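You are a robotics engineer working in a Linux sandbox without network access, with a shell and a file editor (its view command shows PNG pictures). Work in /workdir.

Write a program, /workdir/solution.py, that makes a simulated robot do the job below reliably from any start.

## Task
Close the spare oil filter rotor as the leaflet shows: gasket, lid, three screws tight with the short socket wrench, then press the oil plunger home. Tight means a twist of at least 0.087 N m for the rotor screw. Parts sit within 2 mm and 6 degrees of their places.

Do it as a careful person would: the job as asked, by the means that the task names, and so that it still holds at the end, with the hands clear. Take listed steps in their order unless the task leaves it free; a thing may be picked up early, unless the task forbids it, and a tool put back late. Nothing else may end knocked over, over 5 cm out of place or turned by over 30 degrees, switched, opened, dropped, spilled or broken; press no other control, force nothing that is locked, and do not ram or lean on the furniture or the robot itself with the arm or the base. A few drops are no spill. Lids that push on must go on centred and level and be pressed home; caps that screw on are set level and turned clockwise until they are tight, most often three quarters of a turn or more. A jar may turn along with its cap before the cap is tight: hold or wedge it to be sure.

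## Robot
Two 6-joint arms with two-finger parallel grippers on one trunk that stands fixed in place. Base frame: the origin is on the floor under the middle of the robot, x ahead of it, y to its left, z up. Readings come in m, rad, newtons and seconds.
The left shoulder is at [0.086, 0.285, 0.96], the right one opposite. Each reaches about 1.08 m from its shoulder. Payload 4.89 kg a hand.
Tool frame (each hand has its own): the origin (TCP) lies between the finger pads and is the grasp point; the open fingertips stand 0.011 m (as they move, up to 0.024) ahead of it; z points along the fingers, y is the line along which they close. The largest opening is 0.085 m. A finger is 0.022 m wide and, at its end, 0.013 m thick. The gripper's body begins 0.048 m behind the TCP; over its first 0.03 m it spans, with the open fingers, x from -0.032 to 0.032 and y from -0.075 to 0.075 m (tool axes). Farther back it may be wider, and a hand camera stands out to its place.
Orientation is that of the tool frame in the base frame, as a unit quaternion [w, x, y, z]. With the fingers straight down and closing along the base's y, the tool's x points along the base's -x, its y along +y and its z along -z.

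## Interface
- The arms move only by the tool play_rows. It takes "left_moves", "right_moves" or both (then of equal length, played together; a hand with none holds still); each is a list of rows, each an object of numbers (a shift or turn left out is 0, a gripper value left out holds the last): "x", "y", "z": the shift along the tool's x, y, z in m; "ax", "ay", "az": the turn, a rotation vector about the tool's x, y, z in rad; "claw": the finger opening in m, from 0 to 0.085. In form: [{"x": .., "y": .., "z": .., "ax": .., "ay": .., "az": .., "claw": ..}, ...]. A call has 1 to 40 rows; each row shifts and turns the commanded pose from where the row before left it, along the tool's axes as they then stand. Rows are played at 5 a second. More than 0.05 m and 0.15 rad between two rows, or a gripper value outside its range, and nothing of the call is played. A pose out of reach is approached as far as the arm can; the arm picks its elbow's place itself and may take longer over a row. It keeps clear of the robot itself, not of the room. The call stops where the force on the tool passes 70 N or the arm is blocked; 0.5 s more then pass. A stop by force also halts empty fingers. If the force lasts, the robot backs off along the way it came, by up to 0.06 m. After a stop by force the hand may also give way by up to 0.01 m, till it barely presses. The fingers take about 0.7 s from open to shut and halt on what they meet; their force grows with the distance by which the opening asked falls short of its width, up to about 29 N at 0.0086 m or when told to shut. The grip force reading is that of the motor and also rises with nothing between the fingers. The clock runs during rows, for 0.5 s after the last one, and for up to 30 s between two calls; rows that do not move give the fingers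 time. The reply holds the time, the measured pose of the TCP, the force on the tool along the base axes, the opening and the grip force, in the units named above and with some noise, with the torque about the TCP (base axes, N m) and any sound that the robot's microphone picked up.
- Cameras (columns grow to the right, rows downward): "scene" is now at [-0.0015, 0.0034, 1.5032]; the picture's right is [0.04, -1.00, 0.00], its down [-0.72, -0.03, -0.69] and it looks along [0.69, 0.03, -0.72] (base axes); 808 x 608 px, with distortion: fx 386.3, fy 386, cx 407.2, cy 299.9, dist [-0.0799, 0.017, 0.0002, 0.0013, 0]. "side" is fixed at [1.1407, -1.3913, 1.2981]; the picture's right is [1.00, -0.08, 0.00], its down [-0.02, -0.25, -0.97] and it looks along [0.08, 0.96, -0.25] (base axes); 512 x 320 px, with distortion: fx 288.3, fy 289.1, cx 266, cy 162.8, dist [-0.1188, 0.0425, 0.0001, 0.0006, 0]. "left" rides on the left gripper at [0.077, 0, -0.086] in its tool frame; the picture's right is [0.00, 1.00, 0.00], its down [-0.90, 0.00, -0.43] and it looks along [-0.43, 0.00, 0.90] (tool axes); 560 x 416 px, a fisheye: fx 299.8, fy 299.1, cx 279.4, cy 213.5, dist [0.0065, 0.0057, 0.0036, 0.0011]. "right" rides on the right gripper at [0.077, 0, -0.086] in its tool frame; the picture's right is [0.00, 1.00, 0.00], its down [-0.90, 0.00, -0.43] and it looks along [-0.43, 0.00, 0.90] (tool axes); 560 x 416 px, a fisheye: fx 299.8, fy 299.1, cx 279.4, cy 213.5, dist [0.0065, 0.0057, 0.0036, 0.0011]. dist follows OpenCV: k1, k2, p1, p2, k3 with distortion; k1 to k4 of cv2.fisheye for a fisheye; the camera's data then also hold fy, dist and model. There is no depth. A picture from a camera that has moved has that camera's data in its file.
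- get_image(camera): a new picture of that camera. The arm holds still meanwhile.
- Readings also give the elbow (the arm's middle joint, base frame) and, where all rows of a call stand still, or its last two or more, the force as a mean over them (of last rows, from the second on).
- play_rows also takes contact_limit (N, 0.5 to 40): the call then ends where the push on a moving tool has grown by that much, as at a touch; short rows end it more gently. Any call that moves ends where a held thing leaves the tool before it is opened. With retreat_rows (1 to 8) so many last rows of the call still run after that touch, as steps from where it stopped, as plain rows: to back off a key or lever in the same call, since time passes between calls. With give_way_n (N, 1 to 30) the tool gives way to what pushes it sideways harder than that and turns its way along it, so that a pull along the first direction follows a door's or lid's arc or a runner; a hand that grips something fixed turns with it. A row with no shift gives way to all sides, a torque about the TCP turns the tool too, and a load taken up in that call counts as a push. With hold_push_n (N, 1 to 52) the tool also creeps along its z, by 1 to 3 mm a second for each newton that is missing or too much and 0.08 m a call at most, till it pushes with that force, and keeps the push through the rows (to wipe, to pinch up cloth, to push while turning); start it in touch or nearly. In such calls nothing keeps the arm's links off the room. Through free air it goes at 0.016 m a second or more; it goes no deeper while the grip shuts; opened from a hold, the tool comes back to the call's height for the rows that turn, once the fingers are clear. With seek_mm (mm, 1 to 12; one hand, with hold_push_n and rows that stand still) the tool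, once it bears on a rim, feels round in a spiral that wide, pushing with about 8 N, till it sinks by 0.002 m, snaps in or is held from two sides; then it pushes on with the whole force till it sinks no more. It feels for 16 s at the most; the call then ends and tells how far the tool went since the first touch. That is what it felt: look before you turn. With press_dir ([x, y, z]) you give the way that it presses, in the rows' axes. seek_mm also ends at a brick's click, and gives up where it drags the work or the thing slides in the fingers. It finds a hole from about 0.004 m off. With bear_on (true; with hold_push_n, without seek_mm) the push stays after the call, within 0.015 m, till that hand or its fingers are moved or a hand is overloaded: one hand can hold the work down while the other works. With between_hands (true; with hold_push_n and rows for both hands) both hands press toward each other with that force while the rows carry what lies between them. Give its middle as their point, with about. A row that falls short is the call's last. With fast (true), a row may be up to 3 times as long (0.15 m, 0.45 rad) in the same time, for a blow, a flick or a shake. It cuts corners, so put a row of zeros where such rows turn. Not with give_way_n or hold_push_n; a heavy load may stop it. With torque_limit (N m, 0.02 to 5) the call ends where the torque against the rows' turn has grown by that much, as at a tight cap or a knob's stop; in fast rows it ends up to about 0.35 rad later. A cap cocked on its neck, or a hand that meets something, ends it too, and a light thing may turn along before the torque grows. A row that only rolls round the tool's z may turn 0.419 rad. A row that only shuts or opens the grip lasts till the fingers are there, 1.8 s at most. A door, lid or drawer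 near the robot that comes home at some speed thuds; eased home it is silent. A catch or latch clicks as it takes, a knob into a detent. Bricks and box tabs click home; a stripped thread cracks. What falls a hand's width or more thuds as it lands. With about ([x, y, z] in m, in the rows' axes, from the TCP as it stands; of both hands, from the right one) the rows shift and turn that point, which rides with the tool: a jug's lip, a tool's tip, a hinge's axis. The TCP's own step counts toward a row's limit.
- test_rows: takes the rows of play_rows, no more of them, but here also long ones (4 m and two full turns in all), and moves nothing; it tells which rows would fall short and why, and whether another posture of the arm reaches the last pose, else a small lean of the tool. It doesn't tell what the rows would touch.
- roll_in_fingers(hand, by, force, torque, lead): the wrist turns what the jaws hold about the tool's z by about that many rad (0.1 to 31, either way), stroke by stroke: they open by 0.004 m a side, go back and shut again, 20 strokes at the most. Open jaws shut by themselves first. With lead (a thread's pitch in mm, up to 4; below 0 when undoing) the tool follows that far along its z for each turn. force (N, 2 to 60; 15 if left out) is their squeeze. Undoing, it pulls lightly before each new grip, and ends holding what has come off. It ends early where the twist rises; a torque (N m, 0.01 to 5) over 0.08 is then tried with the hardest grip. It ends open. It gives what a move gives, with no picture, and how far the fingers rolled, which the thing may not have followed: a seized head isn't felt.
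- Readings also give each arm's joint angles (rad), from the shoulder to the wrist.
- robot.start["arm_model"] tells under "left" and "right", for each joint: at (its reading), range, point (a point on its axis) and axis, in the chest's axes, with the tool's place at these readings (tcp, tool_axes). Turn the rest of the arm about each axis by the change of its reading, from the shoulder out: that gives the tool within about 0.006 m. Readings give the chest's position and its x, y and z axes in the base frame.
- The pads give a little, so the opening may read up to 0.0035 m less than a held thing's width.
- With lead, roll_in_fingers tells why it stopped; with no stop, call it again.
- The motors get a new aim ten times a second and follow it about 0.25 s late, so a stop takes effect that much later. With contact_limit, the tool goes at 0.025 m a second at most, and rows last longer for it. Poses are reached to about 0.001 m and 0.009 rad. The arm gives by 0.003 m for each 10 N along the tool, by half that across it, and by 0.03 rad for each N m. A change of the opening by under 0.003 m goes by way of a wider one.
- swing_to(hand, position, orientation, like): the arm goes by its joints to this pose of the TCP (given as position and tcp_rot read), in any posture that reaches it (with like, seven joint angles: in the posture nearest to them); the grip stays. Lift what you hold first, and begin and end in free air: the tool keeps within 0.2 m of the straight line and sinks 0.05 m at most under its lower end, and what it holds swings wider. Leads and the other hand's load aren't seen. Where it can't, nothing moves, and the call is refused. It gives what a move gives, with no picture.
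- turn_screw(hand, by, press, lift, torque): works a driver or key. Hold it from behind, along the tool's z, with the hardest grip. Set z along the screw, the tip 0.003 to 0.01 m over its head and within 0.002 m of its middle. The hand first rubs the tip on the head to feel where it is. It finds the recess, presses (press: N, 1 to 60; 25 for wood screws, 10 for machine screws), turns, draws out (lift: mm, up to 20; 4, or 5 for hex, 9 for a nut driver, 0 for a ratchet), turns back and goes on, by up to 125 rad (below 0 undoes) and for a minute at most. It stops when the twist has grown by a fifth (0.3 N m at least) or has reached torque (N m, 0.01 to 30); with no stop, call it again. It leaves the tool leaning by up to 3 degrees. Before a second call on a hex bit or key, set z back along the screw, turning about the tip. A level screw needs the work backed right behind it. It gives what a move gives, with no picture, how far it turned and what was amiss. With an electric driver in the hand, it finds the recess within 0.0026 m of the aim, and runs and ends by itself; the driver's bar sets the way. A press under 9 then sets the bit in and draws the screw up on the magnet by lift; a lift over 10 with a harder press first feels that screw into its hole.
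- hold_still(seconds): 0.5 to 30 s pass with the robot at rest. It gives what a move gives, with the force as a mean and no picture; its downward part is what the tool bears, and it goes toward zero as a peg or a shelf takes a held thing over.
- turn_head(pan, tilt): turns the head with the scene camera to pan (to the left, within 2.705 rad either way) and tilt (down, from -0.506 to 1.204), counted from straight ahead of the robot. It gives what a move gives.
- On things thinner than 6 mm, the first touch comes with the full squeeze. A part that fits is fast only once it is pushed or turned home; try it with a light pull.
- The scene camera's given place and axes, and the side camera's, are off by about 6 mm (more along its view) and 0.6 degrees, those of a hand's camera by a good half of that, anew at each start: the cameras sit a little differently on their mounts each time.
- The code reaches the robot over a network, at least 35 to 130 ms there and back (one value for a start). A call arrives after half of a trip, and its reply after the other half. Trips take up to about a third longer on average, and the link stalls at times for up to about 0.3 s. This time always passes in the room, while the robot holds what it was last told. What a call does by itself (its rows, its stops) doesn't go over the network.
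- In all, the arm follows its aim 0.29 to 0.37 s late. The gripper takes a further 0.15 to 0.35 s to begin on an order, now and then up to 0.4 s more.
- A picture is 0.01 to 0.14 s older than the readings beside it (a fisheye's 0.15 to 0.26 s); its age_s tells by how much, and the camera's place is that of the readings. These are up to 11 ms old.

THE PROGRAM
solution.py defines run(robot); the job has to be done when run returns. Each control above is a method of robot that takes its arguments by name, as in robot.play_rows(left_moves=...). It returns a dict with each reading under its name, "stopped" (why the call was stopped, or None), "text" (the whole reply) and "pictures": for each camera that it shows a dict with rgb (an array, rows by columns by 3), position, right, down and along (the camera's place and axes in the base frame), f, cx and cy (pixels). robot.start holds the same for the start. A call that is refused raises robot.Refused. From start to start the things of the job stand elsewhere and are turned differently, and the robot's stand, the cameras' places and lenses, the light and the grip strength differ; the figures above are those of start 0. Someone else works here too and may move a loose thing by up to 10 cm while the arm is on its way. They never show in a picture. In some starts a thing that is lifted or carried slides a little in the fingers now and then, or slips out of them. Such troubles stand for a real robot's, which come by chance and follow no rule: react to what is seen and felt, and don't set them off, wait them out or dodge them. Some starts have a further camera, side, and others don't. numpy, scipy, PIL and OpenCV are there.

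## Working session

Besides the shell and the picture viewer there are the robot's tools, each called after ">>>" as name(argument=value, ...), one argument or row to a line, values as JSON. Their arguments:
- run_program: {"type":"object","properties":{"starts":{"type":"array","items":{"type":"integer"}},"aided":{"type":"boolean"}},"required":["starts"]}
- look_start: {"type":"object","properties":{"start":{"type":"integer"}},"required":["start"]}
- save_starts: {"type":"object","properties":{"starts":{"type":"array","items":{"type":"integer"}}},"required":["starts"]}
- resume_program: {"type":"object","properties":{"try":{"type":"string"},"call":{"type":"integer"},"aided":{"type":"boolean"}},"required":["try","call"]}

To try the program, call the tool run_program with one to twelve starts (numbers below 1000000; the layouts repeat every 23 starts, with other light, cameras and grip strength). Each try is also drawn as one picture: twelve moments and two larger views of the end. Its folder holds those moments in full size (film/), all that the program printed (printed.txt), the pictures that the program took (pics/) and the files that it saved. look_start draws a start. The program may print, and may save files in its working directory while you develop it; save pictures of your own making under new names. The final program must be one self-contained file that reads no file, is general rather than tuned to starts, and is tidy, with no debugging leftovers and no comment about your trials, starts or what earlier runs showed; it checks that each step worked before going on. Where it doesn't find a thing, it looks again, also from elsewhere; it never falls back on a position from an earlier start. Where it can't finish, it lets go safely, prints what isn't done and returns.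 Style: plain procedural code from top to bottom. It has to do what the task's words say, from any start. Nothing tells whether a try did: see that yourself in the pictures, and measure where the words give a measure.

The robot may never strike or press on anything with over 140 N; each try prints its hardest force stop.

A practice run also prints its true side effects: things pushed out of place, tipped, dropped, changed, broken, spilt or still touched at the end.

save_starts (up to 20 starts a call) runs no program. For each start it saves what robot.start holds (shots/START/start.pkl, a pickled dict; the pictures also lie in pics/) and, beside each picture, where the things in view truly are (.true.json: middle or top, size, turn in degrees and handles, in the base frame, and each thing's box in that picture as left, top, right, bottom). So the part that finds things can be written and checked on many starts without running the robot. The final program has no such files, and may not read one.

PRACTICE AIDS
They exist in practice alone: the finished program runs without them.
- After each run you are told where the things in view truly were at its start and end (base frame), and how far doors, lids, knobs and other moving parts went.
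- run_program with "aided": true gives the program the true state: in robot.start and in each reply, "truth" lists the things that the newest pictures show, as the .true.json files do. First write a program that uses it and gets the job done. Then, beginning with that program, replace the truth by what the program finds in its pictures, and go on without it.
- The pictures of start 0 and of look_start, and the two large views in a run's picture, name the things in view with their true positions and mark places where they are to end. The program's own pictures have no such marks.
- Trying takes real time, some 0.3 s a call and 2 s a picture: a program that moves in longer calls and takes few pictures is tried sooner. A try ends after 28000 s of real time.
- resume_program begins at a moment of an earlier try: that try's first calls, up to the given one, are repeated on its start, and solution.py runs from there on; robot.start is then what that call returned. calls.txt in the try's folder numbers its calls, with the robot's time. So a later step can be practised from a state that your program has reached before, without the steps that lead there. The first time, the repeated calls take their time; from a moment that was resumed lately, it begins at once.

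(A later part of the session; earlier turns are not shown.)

>>> run_program(
  starts=[4,5,6,7,8,9,10,11,12,13,14,16],
  aided=true,
)

```text
start 4: the program ran to its end; ended at 1171 s after 556 calls; force stops 0; side effects: of plunger on the floor; picture: runs/026_start4/film.png
truly, at the start (base frame, m): rotor gasket middle [0.675, 0.23, 0.753], turned -65.0 degrees; rotor lid middle [0.827, 0.225, 0.752], turned -158.0 degrees; rotor screw middle [0.638, 0.053, 0.748], turned -15.0 degrees; rotor screw middle [0.615, -0.197, 0.748], turned 36.0 degrees; oil plunger middle [0.759, -0.05, 0.751], turned 111.0 degrees; wing nut middle [0.735, -0.52, 0.851], turned -90.0 degrees; short socket wrench middle [0.8, -0.13, 0.807], turned 0.0 degrees; clogged air filter middle [0.79, -0.355, 0.775], turned -90.0 degrees; air cleaner cover middle [0.735, -0.52, 0.814], turned -90.0 degrees
truly, at the end (base frame, m): rotor gasket middle [0.735, 0.07, 0.793], turned 28.0 degrees; rotor lid middle [0.734, 0.07, 0.8], turned 150.0 degrees; rotor screw middle [0.721, 0.046, 0.796], turned -25.0 degrees; rotor screw middle [0.721, 0.094, 0.796], turned -88.0 degrees; rotor screw middle [0.763, 0.07, 0.796], turned -7.0 degrees; clogged air filter middle [0.79, -0.355, 0.775], turned -90.0 degrees; short socket wrench middle [0.8, -0.13, 0.807], turned 5.0 degrees; oil filter leaflet middle [0.95, -0.066, 0.873], turned -94.0 degrees; wing nut middle [0.735, -0.52, 0.851], turned -90.0 degrees; air cleaner cover middle [0.735, -0.52, 0.814], turned -90.0 degrees; air cleaner leaflet middle [0.976, -0.52, 0.873], turned -90.0 degrees
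QUIT lost plunger
5 snags

start 5: the program ran to its end; ended at 337 s after 194 calls; force stops 1, the hardest at 70 N; side effects: none; picture: runs/026_start5/film.png
truly, at the start (base frame, m): rotor gasket middle [0.675, 0.23, 0.753], turned -65.0 degrees; rotor lid middle [0.79, 0.198, 0.752], turned 78.0 degrees; rotor screw middle [0.72, -0.024, 0.748], turned 100.0 degrees; rotor screw middle [0.727, -0.217, 0.748], turned -37.0 degrees; rotor screw middle [0.647, 0.039, 0.748], turned 126.0 degrees; oil plunger middle [0.741, -0.063, 0.751], turned 47.0 degrees; short socket wrench middle [0.8, -0.13, 0.807], turned 0.0 degrees; clogged air filter middle [0.79, -0.355, 0.775], turned -90.0 degrees; wing nut middle [0.735, -0.52, 0.851], turned -90.0 degrees; air cleaner cover middle [0.735, -0.52, 0.814], turned -90.0 degrees
truly, at the end (base frame, m): rotor gasket middle [0.735, 0.07, 0.793], turned 30.0 degrees; rotor lid middle [0.734, 0.071, 0.8], turned 29.0 degrees; rotor screw middle [0.735, -0.12, 0.748], turned 61.0 degrees; rotor screw middle [0.71, -0.27, 0.745], turned -12.0 degrees; rotor screw middle [0.768, 0.075, 0.805], turned 16.0 degrees; oil plunger middle [0.741, -0.063, 0.751], turned 47.0 degrees; wing nut middle [0.735, -0.52, 0.851], turned -90.0 degrees; air cleaner cover middle [0.735, -0.52, 0.814], turned -90.0 degrees; clogged air filter middle [0.79, -0.355, 0.775], turned -90.0 degrees; short socket wrench middle [0.8, -0.13, 0.807], turned 0.0 degrees; red scrap tray middle [0.735, -0.705, 0.756], turned -90.0 degrees; air cleaner leaflet middle [0.976, -0.52, 0.873], turned -90.0 degrees
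Not done: setting the screws in, tightening the screws, putting the wrench back, pressing the plunger home
5 snags

start 6: the program ran to its end; ended at 1014 s after 549 calls; force stops 0; side effects: none; picture: runs/026_start6/film.png
truly, at the start (base frame, m): rotor gasket middle [0.675, 0.18, 0.753], turned -65.0 degrees; rotor lid middle [0.795, 0.184, 0.752], turned -147.0 degrees; rotor screw middle [0.783, -0.076, 0.748], turned -13.0 degrees; rotor screw middle [0.626, 0.101, 0.748], turned 16.0 degrees; rotor screw middle [0.641, -0.045, 0.748], turned -133.0 degrees; oil plunger middle [0.675, -0.008, 0.752], turned -142.0 degrees; short socket wrench middle [0.8, -0.18, 0.807], turned 0.0 degrees; clogged air filter middle [0.79, -0.405, 0.775], turned -90.0 degrees; wing nut middle [0.735, -0.57, 0.851], turned -90.0 degrees; air cleaner cover middle [0.735, -0.57, 0.814], turned -90.0 degrees; air cleaner leaflet middle [0.976, -0.57, 0.873], turned -90.0 degrees
truly, at the end (base frame, m): rotor gasket middle [0.735, 0.02, 0.793], turned 30.0 degrees; rotor lid middle [0.735, 0.02, 0.8], turned -90.0 degrees; rotor screw middle [0.721, 0.044, 0.796], turned -46.0 degrees; rotor screw middle [0.763, 0.02, 0.796], turned -11.0 degrees; rotor screw middle [0.721, -0.004, 0.796], turned -153.0 degrees; oil plunger middle [0.652, -0.031, 0.748], turned -63.0 degrees; short socket wrench middle [0.799, -0.18, 0.807], turned 4.0 degrees; oil filter leaflet middle [0.976, 0.02, 0.873], turned -90.0 degrees; clogged air filter middle [0.79, -0.405, 0.775], turned -90.0 degrees; wing nut middle [0.735, -0.57, 0.851], turned -90.0 degrees; air cleaner cover middle [0.735, -0.57, 0.814], turned -90.0 degrees; air cleaner leaflet middle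 [0.976, -0.57, 0.873], turned -90.0 degrees
QUIT lost plunger
5 snags

start 7: the program ran to its end; ended at 1353 s after 693 calls; force stops 0; side effects: of plunger is still touched; picture: runs/026_start7/film.png
truly, at the start (base frame, m): rotor gasket middle [0.675, 0.08, 0.753], turned -65.0 degrees; rotor lid middle [0.813, 0.156, 0.752], turned -149.0 degrees; rotor screw middle [0.617, -0.036, 0.748], turned 2.0 degrees; rotor screw middle [0.706, -0.135, 0.756], turned 106.0 degrees; oil plunger middle [0.651, -0.427, 0.751], turned -85.0 degrees; short socket wrench middle [0.8, -0.28, 0.807], turned 0.0 degrees
truly, at the end (base frame, m): rotor gasket middle [0.735, -0.08, 0.793], turned 30.0 degrees; rotor lid middle [0.735, -0.08, 0.8], turned -90.0 degrees; rotor screw middle [0.763, -0.08, 0.796], turned -71.0 degrees; rotor screw middle [0.721, -0.104, 0.796], turned 44.0 degrees; rotor screw middle [0.721, -0.056, 0.796], turned -163.0 degrees; oil plunger middle [0.749, -0.077, 0.815], turned -56.0 degrees; short socket wrench middle [0.8, -0.28, 0.807], turned 1.0 degrees; oil filter leaflet middle [0.976, -0.08, 0.873], turned -90.0 degrees; clogged air filter middle [0.79, -0.505, 0.775], turned -90.0 degrees
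QUIT time
5 snags

start 8: the program ran to its end; ended at 418 s after 229 calls; force stops 0; side effects: none; picture: runs/026_start8/film.png
truly, at the start (base frame, m): rotor gasket middle [0.675, 0.13, 0.753], turned -65.0 degrees; rotor lid middle [0.795, 0.147, 0.752], turned 8.0 degrees; rotor screw middle [0.631, 0.22, 0.748], turned 118.0 degrees; rotor screw middle [0.647, -0.353, 0.748], turned 152.0 degrees; rotor screw middle [0.733, -0.138, 0.748], turned -131.0 degrees; oil plunger middle [0.777, -0.113, 0.751], turned -23.0 degrees; short socket wrench middle [0.8, -0.23, 0.807], turned 0.0 degrees
truly, at the end (base frame, m): rotor gasket middle [0.735, -0.03, 0.793], turned 30.0 degrees; rotor lid middle [0.735, -0.031, 0.8], turned 30.0 degrees; rotor screw middle [0.763, -0.03, 0.8], turned 104.0 degrees; rotor screw middle [0.742, -0.196, 0.745], turned -71.0 degrees; rotor screw middle [0.733, -0.138, 0.748], turned -131.0 degrees; oil plunger middle [0.777, -0.113, 0.751], turned -23.0 degrees; wing nut middle [0.735, -0.62, 0.851], turned -90.0 degrees; clogged air filter middle [0.79, -0.455, 0.775], turned -90.0 degrees; air cleaner cover middle [0.735, -0.62, 0.814], turned -90.0 degrees; short socket wrench middle [0.8, -0.23, 0.807], turned 0.0 degrees; air cleaner leaflet middle [0.976, -0.62, 0.873], turned -90.0 degrees
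Not done: setting the screws in, tightening the screws, putting the wrench back, pressing the plunger home
5 snags

start 9: the program ran to its end; ended at 237 s after 153 calls; force stops 0; side effects: none; picture: runs/026_start9/film.png
truly, at the start (base frame, m): rotor gasket middle [0.725, 0.18, 0.753], turned -65.0 degrees; rotor lid middle [0.843, 0.114, 0.752], turned -127.0 degrees; rotor screw middle [0.697, 0.041, 0.748], turned 101.0 degrees; rotor screw middle [0.708, 0.012, 0.748], turned -83.0 degrees; rotor screw middle [0.668, -0.079, 0.748], turned 63.0 degrees; oil plunger middle [0.798, -0.119, 0.751], turned -75.0 degrees; short socket wrench middle [0.85, -0.18, 0.807], turned 0.0 degrees; clogged air filter middle [0.84, -0.405, 0.775], turned -90.0 degrees
truly, at the end (base frame, m): rotor gasket middle [0.785, 0.02, 0.793], turned 29.0 degrees; rotor lid middle [0.785, 0.02, 0.8], turned 148.0 degrees; rotor screw middle [0.697, 0.041, 0.748], turned 101.0 degrees; rotor screw middle [0.708, 0.012, 0.748], turned -83.0 degrees; rotor screw middle [0.668, -0.079, 0.748], turned 63.0 degrees; oil plunger middle [0.798, -0.119, 0.751], turned -75.0 degrees; short socket wrench middle [0.85, -0.18, 0.807], turned 0.0 degrees; clogged air filter middle [0.84, -0.405, 0.775], turned -90.0 degrees; oil filter leaflet middle [1.008, 0.046, 0.873], turned -90.0 degrees; wing nut middle [0.785, -0.57, 0.851], turned -90.0 degrees; air cleaner cover middle [0.785, -0.57, 0.814], turned -90.0 degrees; air cleaner leaflet middle [1.026, -0.57, 0.873], turned -90.0 degrees
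QUIT lost lid
1 snags

start 10: the program ran to its end; ended at 1357 s after 571 calls; force stops 0; side effects: of wrench is still touched; picture: runs/026_start10/film.png
truly, at the start (base frame, m): rotor gasket middle [0.675, 0.28, 0.753], turned -65.0 degrees; rotor lid middle [0.716, 0.402, 0.752], turned -34.0 degrees; rotor screw middle [0.702, -0.069, 0.748], turned 112.0 degrees; rotor screw middle [0.809, 0.116, 0.748], turned -30.0 degrees; rotor screw middle [0.773, 0.017, 0.748], turned -67.0 degrees; oil plunger middle [0.733, 0.034, 0.751], turned -7.0 degrees; wing nut middle [0.735, -0.47, 0.851], turned -90.0 degrees; clogged air filter middle [0.79, -0.305, 0.775], turned -90.0 degrees; air cleaner cover middle [0.735, -0.47, 0.814], turned -90.0 degrees; short socket wrench middle [0.8, -0.08, 0.807], turned 0.0 degrees; air cleaner leaflet middle [0.976, -0.47, 0.873], turned -90.0 degrees
truly, at the end (base frame, m): rotor gasket middle [0.735, 0.12, 0.793], turned 149.0 degrees; rotor lid middle [0.735, 0.121, 0.8], turned -91.0 degrees; rotor screw middle [0.721, 0.144, 0.8], turned -121.0 degrees; rotor screw middle [0.763, 0.12, 0.796], turned -87.0 degrees; oil plunger middle [0.733, 0.034, 0.751], turned -7.0 degrees; short socket wrench middle [0.723, 0.097, 0.867], turned 154.0 degrees; oil filter leaflet middle [0.976, 0.12, 0.873], turned -90.0 degrees; clogged air filter middle [0.79, -0.305, 0.775], turned -90.0 degrees
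QUIT time
3 snags

start 11: the program ran to its end; ended at 1245 s after 678 calls; force stops 0; side effects: none; picture: runs/026_start11/film.png
truly, at the start (base frame, m): rotor gasket middle [0.675, 0.23, 0.753], turned -65.0 degrees; rotor lid middle [0.809, 0.36, 0.752], turned -59.0 degrees; rotor screw middle [0.653, 0.076, 0.748], turned 2.0 degrees; rotor screw middle [0.653, -0.21, 0.748], turned -28.0 degrees; rotor screw middle [0.838, 0.049, 0.748], turned -116.0 degrees; oil plunger middle [0.74, -0.034, 0.751], turned -79.0 degrees; short socket wrench middle [0.8, -0.13, 0.807], turned 0.0 degrees; clogged air filter middle [0.79, -0.355, 0.775], turned -90.0 degrees; wing nut middle [0.735, -0.52, 0.851], turned -90.0 degrees; air cleaner cover middle [0.735, -0.52, 0.814], turned -90.0 degrees
truly, at the end (base frame, m): rotor gasket middle [0.735, 0.071, 0.793], turned 28.0 degrees; rotor lid middle [0.735, 0.071, 0.8], turned 29.0 degrees; rotor screw middle [0.721, 0.094, 0.796], turned -104.0 degrees; rotor screw middle [0.763, 0.07, 0.796], turned -30.0 degrees; rotor screw middle [0.721, 0.046, 0.796], turned -133.0 degrees; oil plunger middle [0.735, 0.071, 0.813], turned -75.0 degrees; wing nut middle [0.735, -0.52, 0.851], turned -90.0 degrees; air cleaner cover middle [0.735, -0.52, 0.814], turned -90.0 degrees; clogged air filter middle [0.79, -0.355, 0.775], turned -90.0 degrees; short socket wrench middle [0.8, -0.13, 0.807], turned 4.0 degrees; red scrap tray middle [0.735, -0.705, 0.756], turned -90.0 degrees; air cleaner leaflet middle [0.976, -0.52, 0.873], turned -90.0 degrees
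The rotor is closed.
10 snags

start 12: the program ran to its end; ended at 898 s after 472 calls; force stops 0; side effects: none; picture: runs/026_start12/film.png
truly, at the start (base frame, m): rotor gasket middle [0.725, 0.23, 0.753], turned -65.0 degrees; rotor lid middle [0.841, 0.279, 0.752], turned -152.0 degrees; rotor screw middle [0.764, -0.111, 0.748], turned -30.0 degrees; rotor screw middle [0.847, -0.02, 0.748], turned 158.0 degrees; rotor screw middle [0.673, 0.118, 0.748], turned -49.0 degrees; oil plunger middle [0.887, 0.01, 0.751], turned 5.0 degrees; short socket wrench middle [0.85, -0.13, 0.807], turned 0.0 degrees
truly, at the end (base frame, m): rotor gasket middle [0.785, 0.07, 0.793], turned 150.0 degrees; rotor lid middle [0.785, 0.07, 0.8], turned 150.0 degrees; rotor screw middle [0.771, 0.046, 0.796], turned -41.0 degrees; rotor screw middle [0.771, 0.094, 0.796], turned 129.0 degrees; rotor screw middle [0.813, 0.07, 0.796], turned -105.0 degrees; oil plunger middle [0.785, 0.07, 0.813], turned 6.0 degrees; wing nut middle [0.785, -0.52, 0.851], turned -90.0 degrees; air cleaner cover middle [0.785, -0.52, 0.814], turned -90.0 degrees; clogged air filter middle [0.84, -0.355, 0.775], turned -90.0 degrees; short socket wrench middle [0.85, -0.13, 0.807], turned 5.0 degrees; red scrap tray middle [0.785, -0.705, 0.756], turned -90.0 degrees; air cleaner leaflet middle [1.026, -0.52, 0.873], turned -90.0 degrees
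The rotor is closed.
4 snags

start 13: the program ran to its end; ended at 987 s after 494 calls; force stops 0; side effects: none; picture: runs/026_start13/film.png
truly, at the start (base frame, m): rotor gasket middle [0.725, 0.23, 0.753], turned -65.0 degrees; rotor lid middle [0.851, 0.192, 0.752], turned 154.0 degrees; oil plunger middle [0.809, -0.074, 0.751], turned 134.0 degrees; short socket wrench middle [0.85, -0.13, 0.807], turned 0.0 degrees
truly, at the end (base frame, m): rotor gasket middle [0.785, 0.07, 0.793], turned 149.0 degrees; rotor lid middle [0.784, 0.07, 0.8], turned 150.0 degrees; rotor screw middle [0.771, 0.094, 0.8], turned -30.0 degrees; rotor screw middle [0.771, 0.046, 0.8], turned 166.0 degrees; rotor screw middle [0.813, 0.07, 0.796], turned 116.0 degrees; oil plunger middle [0.809, -0.074, 0.751], turned 134.0 degrees; short socket wrench middle [0.858, -0.155, 0.785], turned 168.0 degrees; oil filter leaflet middle [1.023, 0.064, 0.873], turned -90.0 degrees; clogged air filter middle [0.84, -0.355, 0.775], turned -90.0 degrees; wing nut middle [0.785, -0.52, 0.851], turned -90.0 degrees; air cleaner cover middle [0.785, -0.52, 0.814], turned -90.0 degrees; air cleaner leaflet middle [1.026, -0.52, 0.873], turned -90.0 degrees
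QUIT lost wrench
4 snags

start 14: the program ran to its end; ended at 420 s after 259 calls; force stops 0; side effects: none; picture: runs/026_start14/film.png
truly, at the start (base frame, m): rotor gasket middle [0.675, 0.23, 0.753], turned -65.0 degrees; rotor lid middle [0.782, 0.309, 0.752], turned 170.0 degrees; rotor screw middle [0.671, 0.153, 0.748], turned 115.0 degrees; rotor screw middle [0.642, -0.009, 0.748], turned -10.0 degrees; rotor screw middle [0.719, -0.13, 0.748], turned -137.0 degrees; oil plunger middle [0.703, 0.022, 0.759], turned 132.0 degrees; short socket wrench middle [0.8, -0.13, 0.807], turned 0.0 degrees; clogged air filter middle [0.79, -0.355, 0.775], turned -90.0 degrees; wing nut middle [0.735, -0.52, 0.851], turned -90.0 degrees
truly, at the end (base frame, m): rotor gasket middle [0.735, 0.07, 0.793], turned 30.0 degrees; rotor lid middle [0.735, 0.07, 0.8], turned 150.0 degrees; rotor screw middle [0.721, 0.046, 0.8], turned -135.0 degrees; rotor screw middle [0.763, 0.07, 0.8], turned 43.0 degrees; rotor screw middle [0.778, 0.195, 0.748], turned -62.0 degrees; oil plunger middle [0.703, 0.022, 0.759], turned 132.0 degrees; wing nut middle [0.735, -0.52, 0.851], turned -90.0 degrees; air cleaner cover middle [0.735, -0.52, 0.814], turned -90.0 degrees; clogged air filter middle [0.79, -0.355, 0.775], turned -90.0 degrees; short socket wrench middle [0.8, -0.13, 0.807], turned 0.0 degrees; red scrap tray middle [0.735, -0.705, 0.756], turned -90.0 degrees; air cleaner leaflet middle [0.976, -0.52, 0.873], turned -90.0 degrees
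Not done: setting the screws in, tightening the screws, putting the wrench back, pressing the plunger home
5 snags

start 16: the program ran to its end; ended at 383 s after 236 calls; force stops 0; side effects: none; picture: runs/026_start16/film.png
truly, at the start (base frame, m): rotor gasket middle [0.725, 0.28, 0.753], turned -65.0 degrees; rotor lid middle [0.832, 0.26, 0.752], turned -173.0 degrees; rotor screw middle [0.705, 0.112, 0.748], turned -72.0 degrees; oil plunger middle [0.847, 0.178, 0.751], turned 48.0 degrees; short socket wrench middle [0.85, -0.08, 0.807], turned 0.0 degrees; clogged air filter middle [0.84, -0.305, 0.775], turned -90.0 degrees; wing nut middle [0.785, -0.47, 0.851], turned -90.0 degrees
truly, at the end (base frame, m): rotor gasket middle [0.785, 0.12, 0.793], turned 149.0 degrees; rotor lid middle [0.785, 0.121, 0.8], turned 150.0 degrees; rotor screw middle [0.771, 0.144, 0.8], turned 178.0 degrees; rotor screw middle [0.813, 0.12, 0.8], turned -75.0 degrees; rotor screw middle [0.91, 0.02, 0.745], turned -50.0 degrees; oil plunger middle [0.847, 0.178, 0.751], turned 48.0 degrees; wing nut middle [0.785, -0.47, 0.851], turned -90.0 degrees; air cleaner cover middle [0.785, -0.47, 0.814], turned -90.0 degrees; clogged air filter middle [0.84, -0.305, 0.775], turned -90.0 degrees; red scrap tray middle [0.785, -0.655, 0.756], turned -90.0 degrees; air cleaner leaflet middle [1.026, -0.47, 0.873], turned -90.0 degrees; short socket wrench middle [0.85, -0.08, 0.807], turned 0.0 degrees
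Not done: setting the screws in, tightening the screws, putting the wrench back, pressing the plunger home
5 snags
```

```bash
cd /workdir; ls; ls runs | tail -30; wc -l src/*; cat lg.sh build.sh
```

```text
__pycache__
build.sh
cal0.npy
cam.py
dset.py
kin.py
lg.sh
lib0.py
mkres.py
off.py
pics
runs
sh.py
shots
solution.py
src
start0
t1.py
t10.py
t11.py
t12.py
t13.py
t14.py
t15.py
t15p.py
t16.py
t17.py
t18.py
t19.py
t2.py
t20.py
t21.py
t22.py
t3.py
t4.py
t5.py
t6.py
t7.py
t8.py
t9.py
t_cal.py
t_list.py
t_mos.py
t_prof.py
t_q.py
t_show.py
t_tri.py
v
020_start4
020_start5
020_start8
020_start9
021_start16
021_start17
021_start18
021_start19
021_start20
021_start21
021_start22
022_start8
023_start0
023_start1
023_start2
023_start3
024_start0
025_start2
026_start10
026_start11
026_start12
026_start13
026_start14
026_start16
026_start4
026_start5
026_start6
026_start7
026_start8
026_start9
  231 src/a_core.py
   79 src/b_cam.py
  169 src/c_match.py
  324 src/d_find.py
  137 src/e_plan.py
  323 src/f_steps.py
  116 src/g_wrench.py
   65 src/h_run.py
   42 src/x_collect.py
   22 src/x_common.py
   64 src/x_debug.py
   18 src/x_e1.py
   23 src/x_hand.py
   21 src/x_q.py
   33 src/x_res.py
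    2 src/x_state.py
 1669 total
#!/bin/bash
# lg.sh dir [grep-v pattern]
grep -v "candidate\| settle \|snapshot\|force on the tool changed" runs/$1/log.txt | grep -v "${2:-XXXX}" | sed 's/truth-est/d/; s/stopped stopped in/stop/; s/; the commanded.*//; s/^\([0-9]*\)s\/[0-9]* \[\(c[0-9]*\) \(p[0-9]*\)\]/\1 \2\3/' | cut -c1-130
#!/bin/bash
# build.sh dev|final [extra files]
cd /workdir; F="src/a_core.py src/b_cam.py src/c_match.py src/d_find.py src/e_plan.py src/f_steps.py src/g_wrench.py src/h_run.py"
if [ "$1" = final ]; then cat $F | grep -v '#D$' > solution.py; else shift; cat $F src/x_debug.py "$@" > solution.py; fi
python3 -m py_compile solution.py && wc -l solution.py
```

```bash
cd /workdir; cat src/a_core.py src/b_cam.py
```

```text
"""Closes the spare oil filter rotor: gasket, lid, three screws, plunger.

All lengths are in m and all places in the base frame unless a name says otherwise.
"""
import cv2
import numpy as np
from scipy import fft, ndimage, signal
from scipy.optimize import least_squares
from scipy.spatial.transform import Rotation

HANDS = ("left", "right")
SIDE = {"left": 1.0, "right": -1.0}
OTHER = {"left": "right", "right": "left"}
UP = np.array([0.0, 0.0, 1.0])
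DOWN = np.diag([-1.0, 1.0, -1.0])  # the tool's axes with the fingers straight down

state = {}  # the link to the robot, its newest readings and what has been found


class Snag(Exception):
    """A step did not work."""


# ---------------------------------------------------------------- geometry

def turn(vector):
    return Rotation.from_rotvec(vector).as_matrix()


def unit(vector):
    return vector / np.linalg.norm(vector, axis=-1, keepdims=True)


def heading(angle):
    return np.stack([np.cos(angle), np.sin(angle), np.zeros_like(angle)], -1)


def bearing(vector):
    return np.arctan2(vector[..., 1], vector[..., 0])


def wrap(angle, period=2 * np.pi):
    return (angle + period / 2) % period - period / 2


def gap(a, b):
    """Distance as seen from above."""
    return np.linalg.norm((np.asarray(a) - b)[..., :2], axis=-1)


def at_height(point, z):
    return np.array([point[0], point[1], z])


def swing(a, b):
    """Rotation vector of the shortest turn from direction a to direction b."""
    axis = np.cross(a, b)
    sine = np.linalg.norm(axis)
    return axis * np.arctan2(sine, a @ b) / max(sine, 1e-12)


def rotation_vector(matrix):
    return Rotation.from_matrix(matrix).as_rotvec()


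def attitude(yaw, pitch=0.0, roll=0.0):
    """Tool axes: turned by yaw, the fingers pitched away from the camera's side."""
    return turn(UP * yaw) @ turn([roll, -pitch, 0.0]) @ DOWN


def tilted(hand, yaw):
    """Tool axes with the fingers pointing half down and half toward the other hand."""
    return turn([-SIDE[hand] * np.pi / 4, 0.0, 0.0]) @ attitude(yaw)


# ---------------------------------------------------------------- arms

def order(control, **arguments):
    reply = getattr(state["robot"], control)(**arguments)
    state["now"].update(reply)
    return reply


def pose(hand):
    w, x, y, z = state["now"][hand + "_tcp_rot"]
    return np.array(state["now"][hand + "_position"]), Rotation.from_quat([x, y, z, w]).as_matrix()


def opening(hand):
    return state["now"][hand + "_gripper_width"]


def arm_heading(hand, position):
    """The direction in which the arm points when its tool is at this place."""
    outward = position - state["arms"][hand]["point"][0]
    return bearing(outward) + SIDE[hand] * np.arcsin(0.134 / np.hypot(*outward[:2]))


def reachable(hand, position, axes):
    """Whether the arm takes this pose with some bend left in its elbow and wrist."""
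    model = state["arms"][hand]
    home, limits = np.array(model["at"]), np.array(model["range"])
    pivots, spindles = np.array(model["point"]), np.array(model["axis"])
    goal = position - state["now"]["chest position"]
    angles = home.copy()
    angles[6] = SIDE[hand] * (split(hand, position, axes)[0] - arm_heading(hand, position))
    for _ in range(25):
        steps = turn(spindles * (angles - home)[:, None])
        frame, shift, lines = np.eye(3), np.zeros(3), []
        for step, pivot, spindle in zip(steps, pivots, spindles):
            lines.append((frame @ spindle, frame @ pivot + shift))
            shift, frame = shift + frame @ (pivot - step @ pivot), frame @ step
        tcp = frame @ model["tcp"] + shift
        miss = np.r_[goal - tcp, rotation_vector(axes @ model["tool_axes"] @ frame.T)]
        if np.abs(miss).max() < 3e-4:
            inside = np.allclose(angles, np.clip(angles, *limits.T))
            return inside and angles[3] > 0.22 and abs(angles[6]) < 2.75
        direction, through = np.array(lines).transpose(1, 0, 2)
        jacobian = np.c_[np.cross(direction, tcp - through), direction].T
        change = np.linalg.lstsq(jacobian, miss, rcond=1e-4)[0]
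        angles += change * min(1.0, 0.5 / np.abs(change).max())
    return False


def drawn_in(hand, position, axes):
    """The pose, shifted toward the arm's base if it is just out of reach."""
    inward = unit(at_height(state["arms"][hand]["point"][0] - position, 0.0))
    for distance in np.arange(0.0, 0.15, 0.005):
        if reachable(hand, position + distance * inward, axes):
            return position + distance * inward, axes
    return position, axes


def split(hand, position, axes):
    """Tool axes as a yaw, within half a turn of the arm's own heading, and a lean."""
    lean, pan = swing(-UP, axes[:, 2]), arm_heading(hand, position)
    return pan + wrap(bearing(-turn(-lean) @ axes[:, 0]) - pan), lean


def poses_between(hand, start, goal, count):
    (yaw0, lean0), (yaw1, lean1) = split(hand, *start), split(hand, *goal)
    return [(start[0] + s * (goal[0] - start[0]),
             turn(lean0 + s * (lean1 - lean0)) @ attitude(yaw0 + s * (yaw1 - yaw0)))
            for s in np.linspace(0, 1, count + 1)]


def row_count(hand, start, goal):
    (yaw0, lean0), (yaw1, lean1) = split(hand, *start), split(hand, *goal)
    angle = abs(yaw1 - yaw0) + np.linalg.norm(lean1 - lean0)
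    return int(max(np.linalg.norm(goal[0] - start[0]) / 0.045, angle / 0.14)) + 1


def rows_through(poses):
    rows = []
    for (p0, r0), (p1, r1) in zip(poses, poses[1:]):
        values = np.r_[r0.T @ (p1 - p0), rotation_vector(r0.T @ r1)]
        rows.append(dict(zip(("x", "y", "z", "ax", "ay", "az"), map(float, values))))
    return rows


def play(hand, rows, **limits):
    """Plays rows; returns whether a limit that was asked for ended them."""
    stopped = order("play_rows", **{hand + "_moves": rows}, **limits)["stopped"]
    if stopped and (not limits or "left the tool" in stopped):
        raise Snag(stopped)
    return bool(stopped)


def move_both(goals, claw=None):
    count = max(row_count(hand, pose(hand), goal) for hand, goal in goals.items())
    moves = {}
    for hand, goal in goals.items():
        moves[hand + "_moves"] = rows_through(poses_between(hand, pose(hand), goal, count)) + [{}]
        if claw is not None and hand not in state["held"]:
            moves[hand + "_moves"][0]["claw"] = claw
    for first in range(0, count + 1, 40):
        reply = order("play_rows", **{key: rows[first:first + 40] for key, rows in moves.items()})
        if reply["stopped"]:
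            raise Snag(reply["stopped"])


def move(hand, position, axes, claw=None):
    move_both({hand: (position, axes)}, claw)


def settle(hand, position, axes, lever=np.zeros(3), tolerance=0.0005):
    """Moves to a pose and corrects it till the tool's point at the lever is in its place."""
    move(hand, position, axes)
    for trim in range(4):
        here, frame = pose(hand)
        miss = position + axes @ lever - here - frame @ lever
        if np.all(np.abs(miss @ axes) < np.add(tolerance, 0.0001 * trim)):
            break
        play(hand, rows_through([(here, frame), (here + 0.7 * miss, frame)]))
    note("settle", trim, miss * 1e3, rotation_vector(axes @ frame.T) * 1e3, quiet=True)  #D


def feel(hand, way, step, force):
    """Moves by this vector in short steps; returns whether a touch ended the move."""
    here, frame = pose(hand)
    count = int(np.clip(np.linalg.norm(way) / step, 1, 38))
    path = [(here + share * way, frame) for share in np.linspace(0, 1, count + 1)]
    return play(hand, rows_through(path) + [{}], contact_limit=force)


def withdraw(hand):
    """Backs the hand out along its fingers, up to the height at which it clears everything."""
    move(hand, *raised(hand, *pose(hand)))


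def back_off(hand, distance=0.035):
    position, axes = pose(hand)
    move(hand, position - distance * axes[:, 2], axes)


def raised(hand, position, axes):
    height = 0.96 if state["held"].get(hand, {}).get("kind") == "wrench" else 0.935
    return drawn_in(hand, position + axes[:, 2] * max(height - position[2], 0.0) / axes[2, 2], axes)


def parked(hand):
    return np.array([0.62, 0.42 * SIDE[hand], 1.0]), DOWN


def travel(hand, position, axes, claw=None):
    """Goes up, across and down along the fingers, with the other hand out of the way."""
    for each in HANDS:
        if pose(each)[0][2] < raised(each, *pose(each))[0][2] - 0.005:
            withdraw(each)
    move_both({hand: raised(hand, position, axes), OTHER[hand]: parked(OTHER[hand])}, claw)
    move(hand, position, axes)


# ---------------------------------------------------------------- cameras

TABLE = 0.74


def fingertips(width):
    """How far the fingertips stand ahead of the TCP at this opening."""
    return np.interp(width, [0.019, 0.04, 0.06, 0.074, 0.085], [0.024, 0.0224, 0.0192, 0.0154, 0.011])


def hand_boxes(width):
    """One side of the hand as boxes (low corner, high corner) in tool axes, from the fingertip back."""
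    tip, half = fingertips(width), width / 2
    return np.array([((-0.011, half, tip - 0.038), (0.011, half + 0.013, tip)),
                     ((-0.014, half, tip - 0.05), (0.014, half + 0.022, tip - 0.032)),
                     ((-0.014, half, tip - 0.065), (0.014, half + 0.036, tip - 0.043)),
                     ((-0.02, 0.0, -0.09), (0.02, 0.072, tip - 0.068)),
                     ((-0.038, 0.0, -0.16), (0.038, 0.038, -0.048)),
                     ((0.0, 0.0, -0.13), (0.105, 0.03, -0.07))])


def lattice(*ranges):
    return np.stack(np.meshgrid(*ranges, indexing="ij"), -1)


def camera(view):
    """Place and axes of a view's camera, with the measured error of its mount taken out."""
    mount = state["mount"][view["hand"]]
    return view["position"] + view["frame"] @ mount[:3], view["frame"] @ turn(mount[3:])


def project(view, points):
    eye, frame = camera(view)
    ray = (points - eye) @ frame
    off_axis = np.maximum(np.hypot(ray[..., 0], ray[..., 1]), 1e-9)
    angle = np.arctan2(off_axis, ray[..., 2])
    bent = angle * np.polyval(np.r_[view["dist"][::-1], 1.0], angle ** 2)
    return ray[..., :2] * (bent / off_axis)[..., None] * [view["f"], view["fy"]] + [view["cx"], view["cy"]]


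def pixels(view, places):
    """Colours at these pixel places; NaN where the picture shows nothing of use."""
    table = places.reshape(-1, places.shape[-2], 2).astype(np.float32)
    colours = cv2.remap(view["colour"], table, None, cv2.INTER_LINEAR, borderValue=(np.nan,) * 3)
    return colours.reshape(*places.shape[:-1], 3)


def colours(view, points):
    return pixels(view, project(view, points))


def blank_out(view, hand):
    """Hides the part of a view that this hand's fingers cover."""
    position, axes = pose(hand)
    margin = 0.001 if state["mount"][hand].any() else 0.004
    for box in hand_boxes(opening(hand))[:4]:
        corners = lattice(*(box + [[-margin], [margin]]).T).reshape(-1, 3)
        for side in (1, -1):
            outline = np.clip(project(view, position + (corners * [1, side, 1]) @ axes.T), -999, 999)
            cv2.fillConvexPoly(view["colour"], cv2.convexHull(outline.astype(np.int32)), (np.nan,) * 3)


def look(hand):
    """A picture from this hand: its own fingers are blanked and the bench's colour is 1, 1, 1."""
    view = dict(order("get_image", camera=hand)["pictures"][hand], hand=hand)
    left, _, right = np.linalg.svd(np.stack([view["right"], view["down"], view["along"]], 1))
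    view.update(frame=left @ right, colour=view["rgb"].astype(np.float32) + 4.0)
    blank_out(view, hand)
    bench = lattice(np.arange(0.63, 0.86, 0.005), np.arange(-0.45, 0.42, 0.005), [TABLE])[:, :, 0]
    view["colour"] /= np.nanmedian(colours(view, bench), (0, 1))
    return view


def tints(colour):
    """Lightness, redness and blueness as logarithms; all three are 0 for the bench."""
    red, green, blue = np.moveaxis(np.log(colour), -1, 0)
    return green, red - green, blue - green
```

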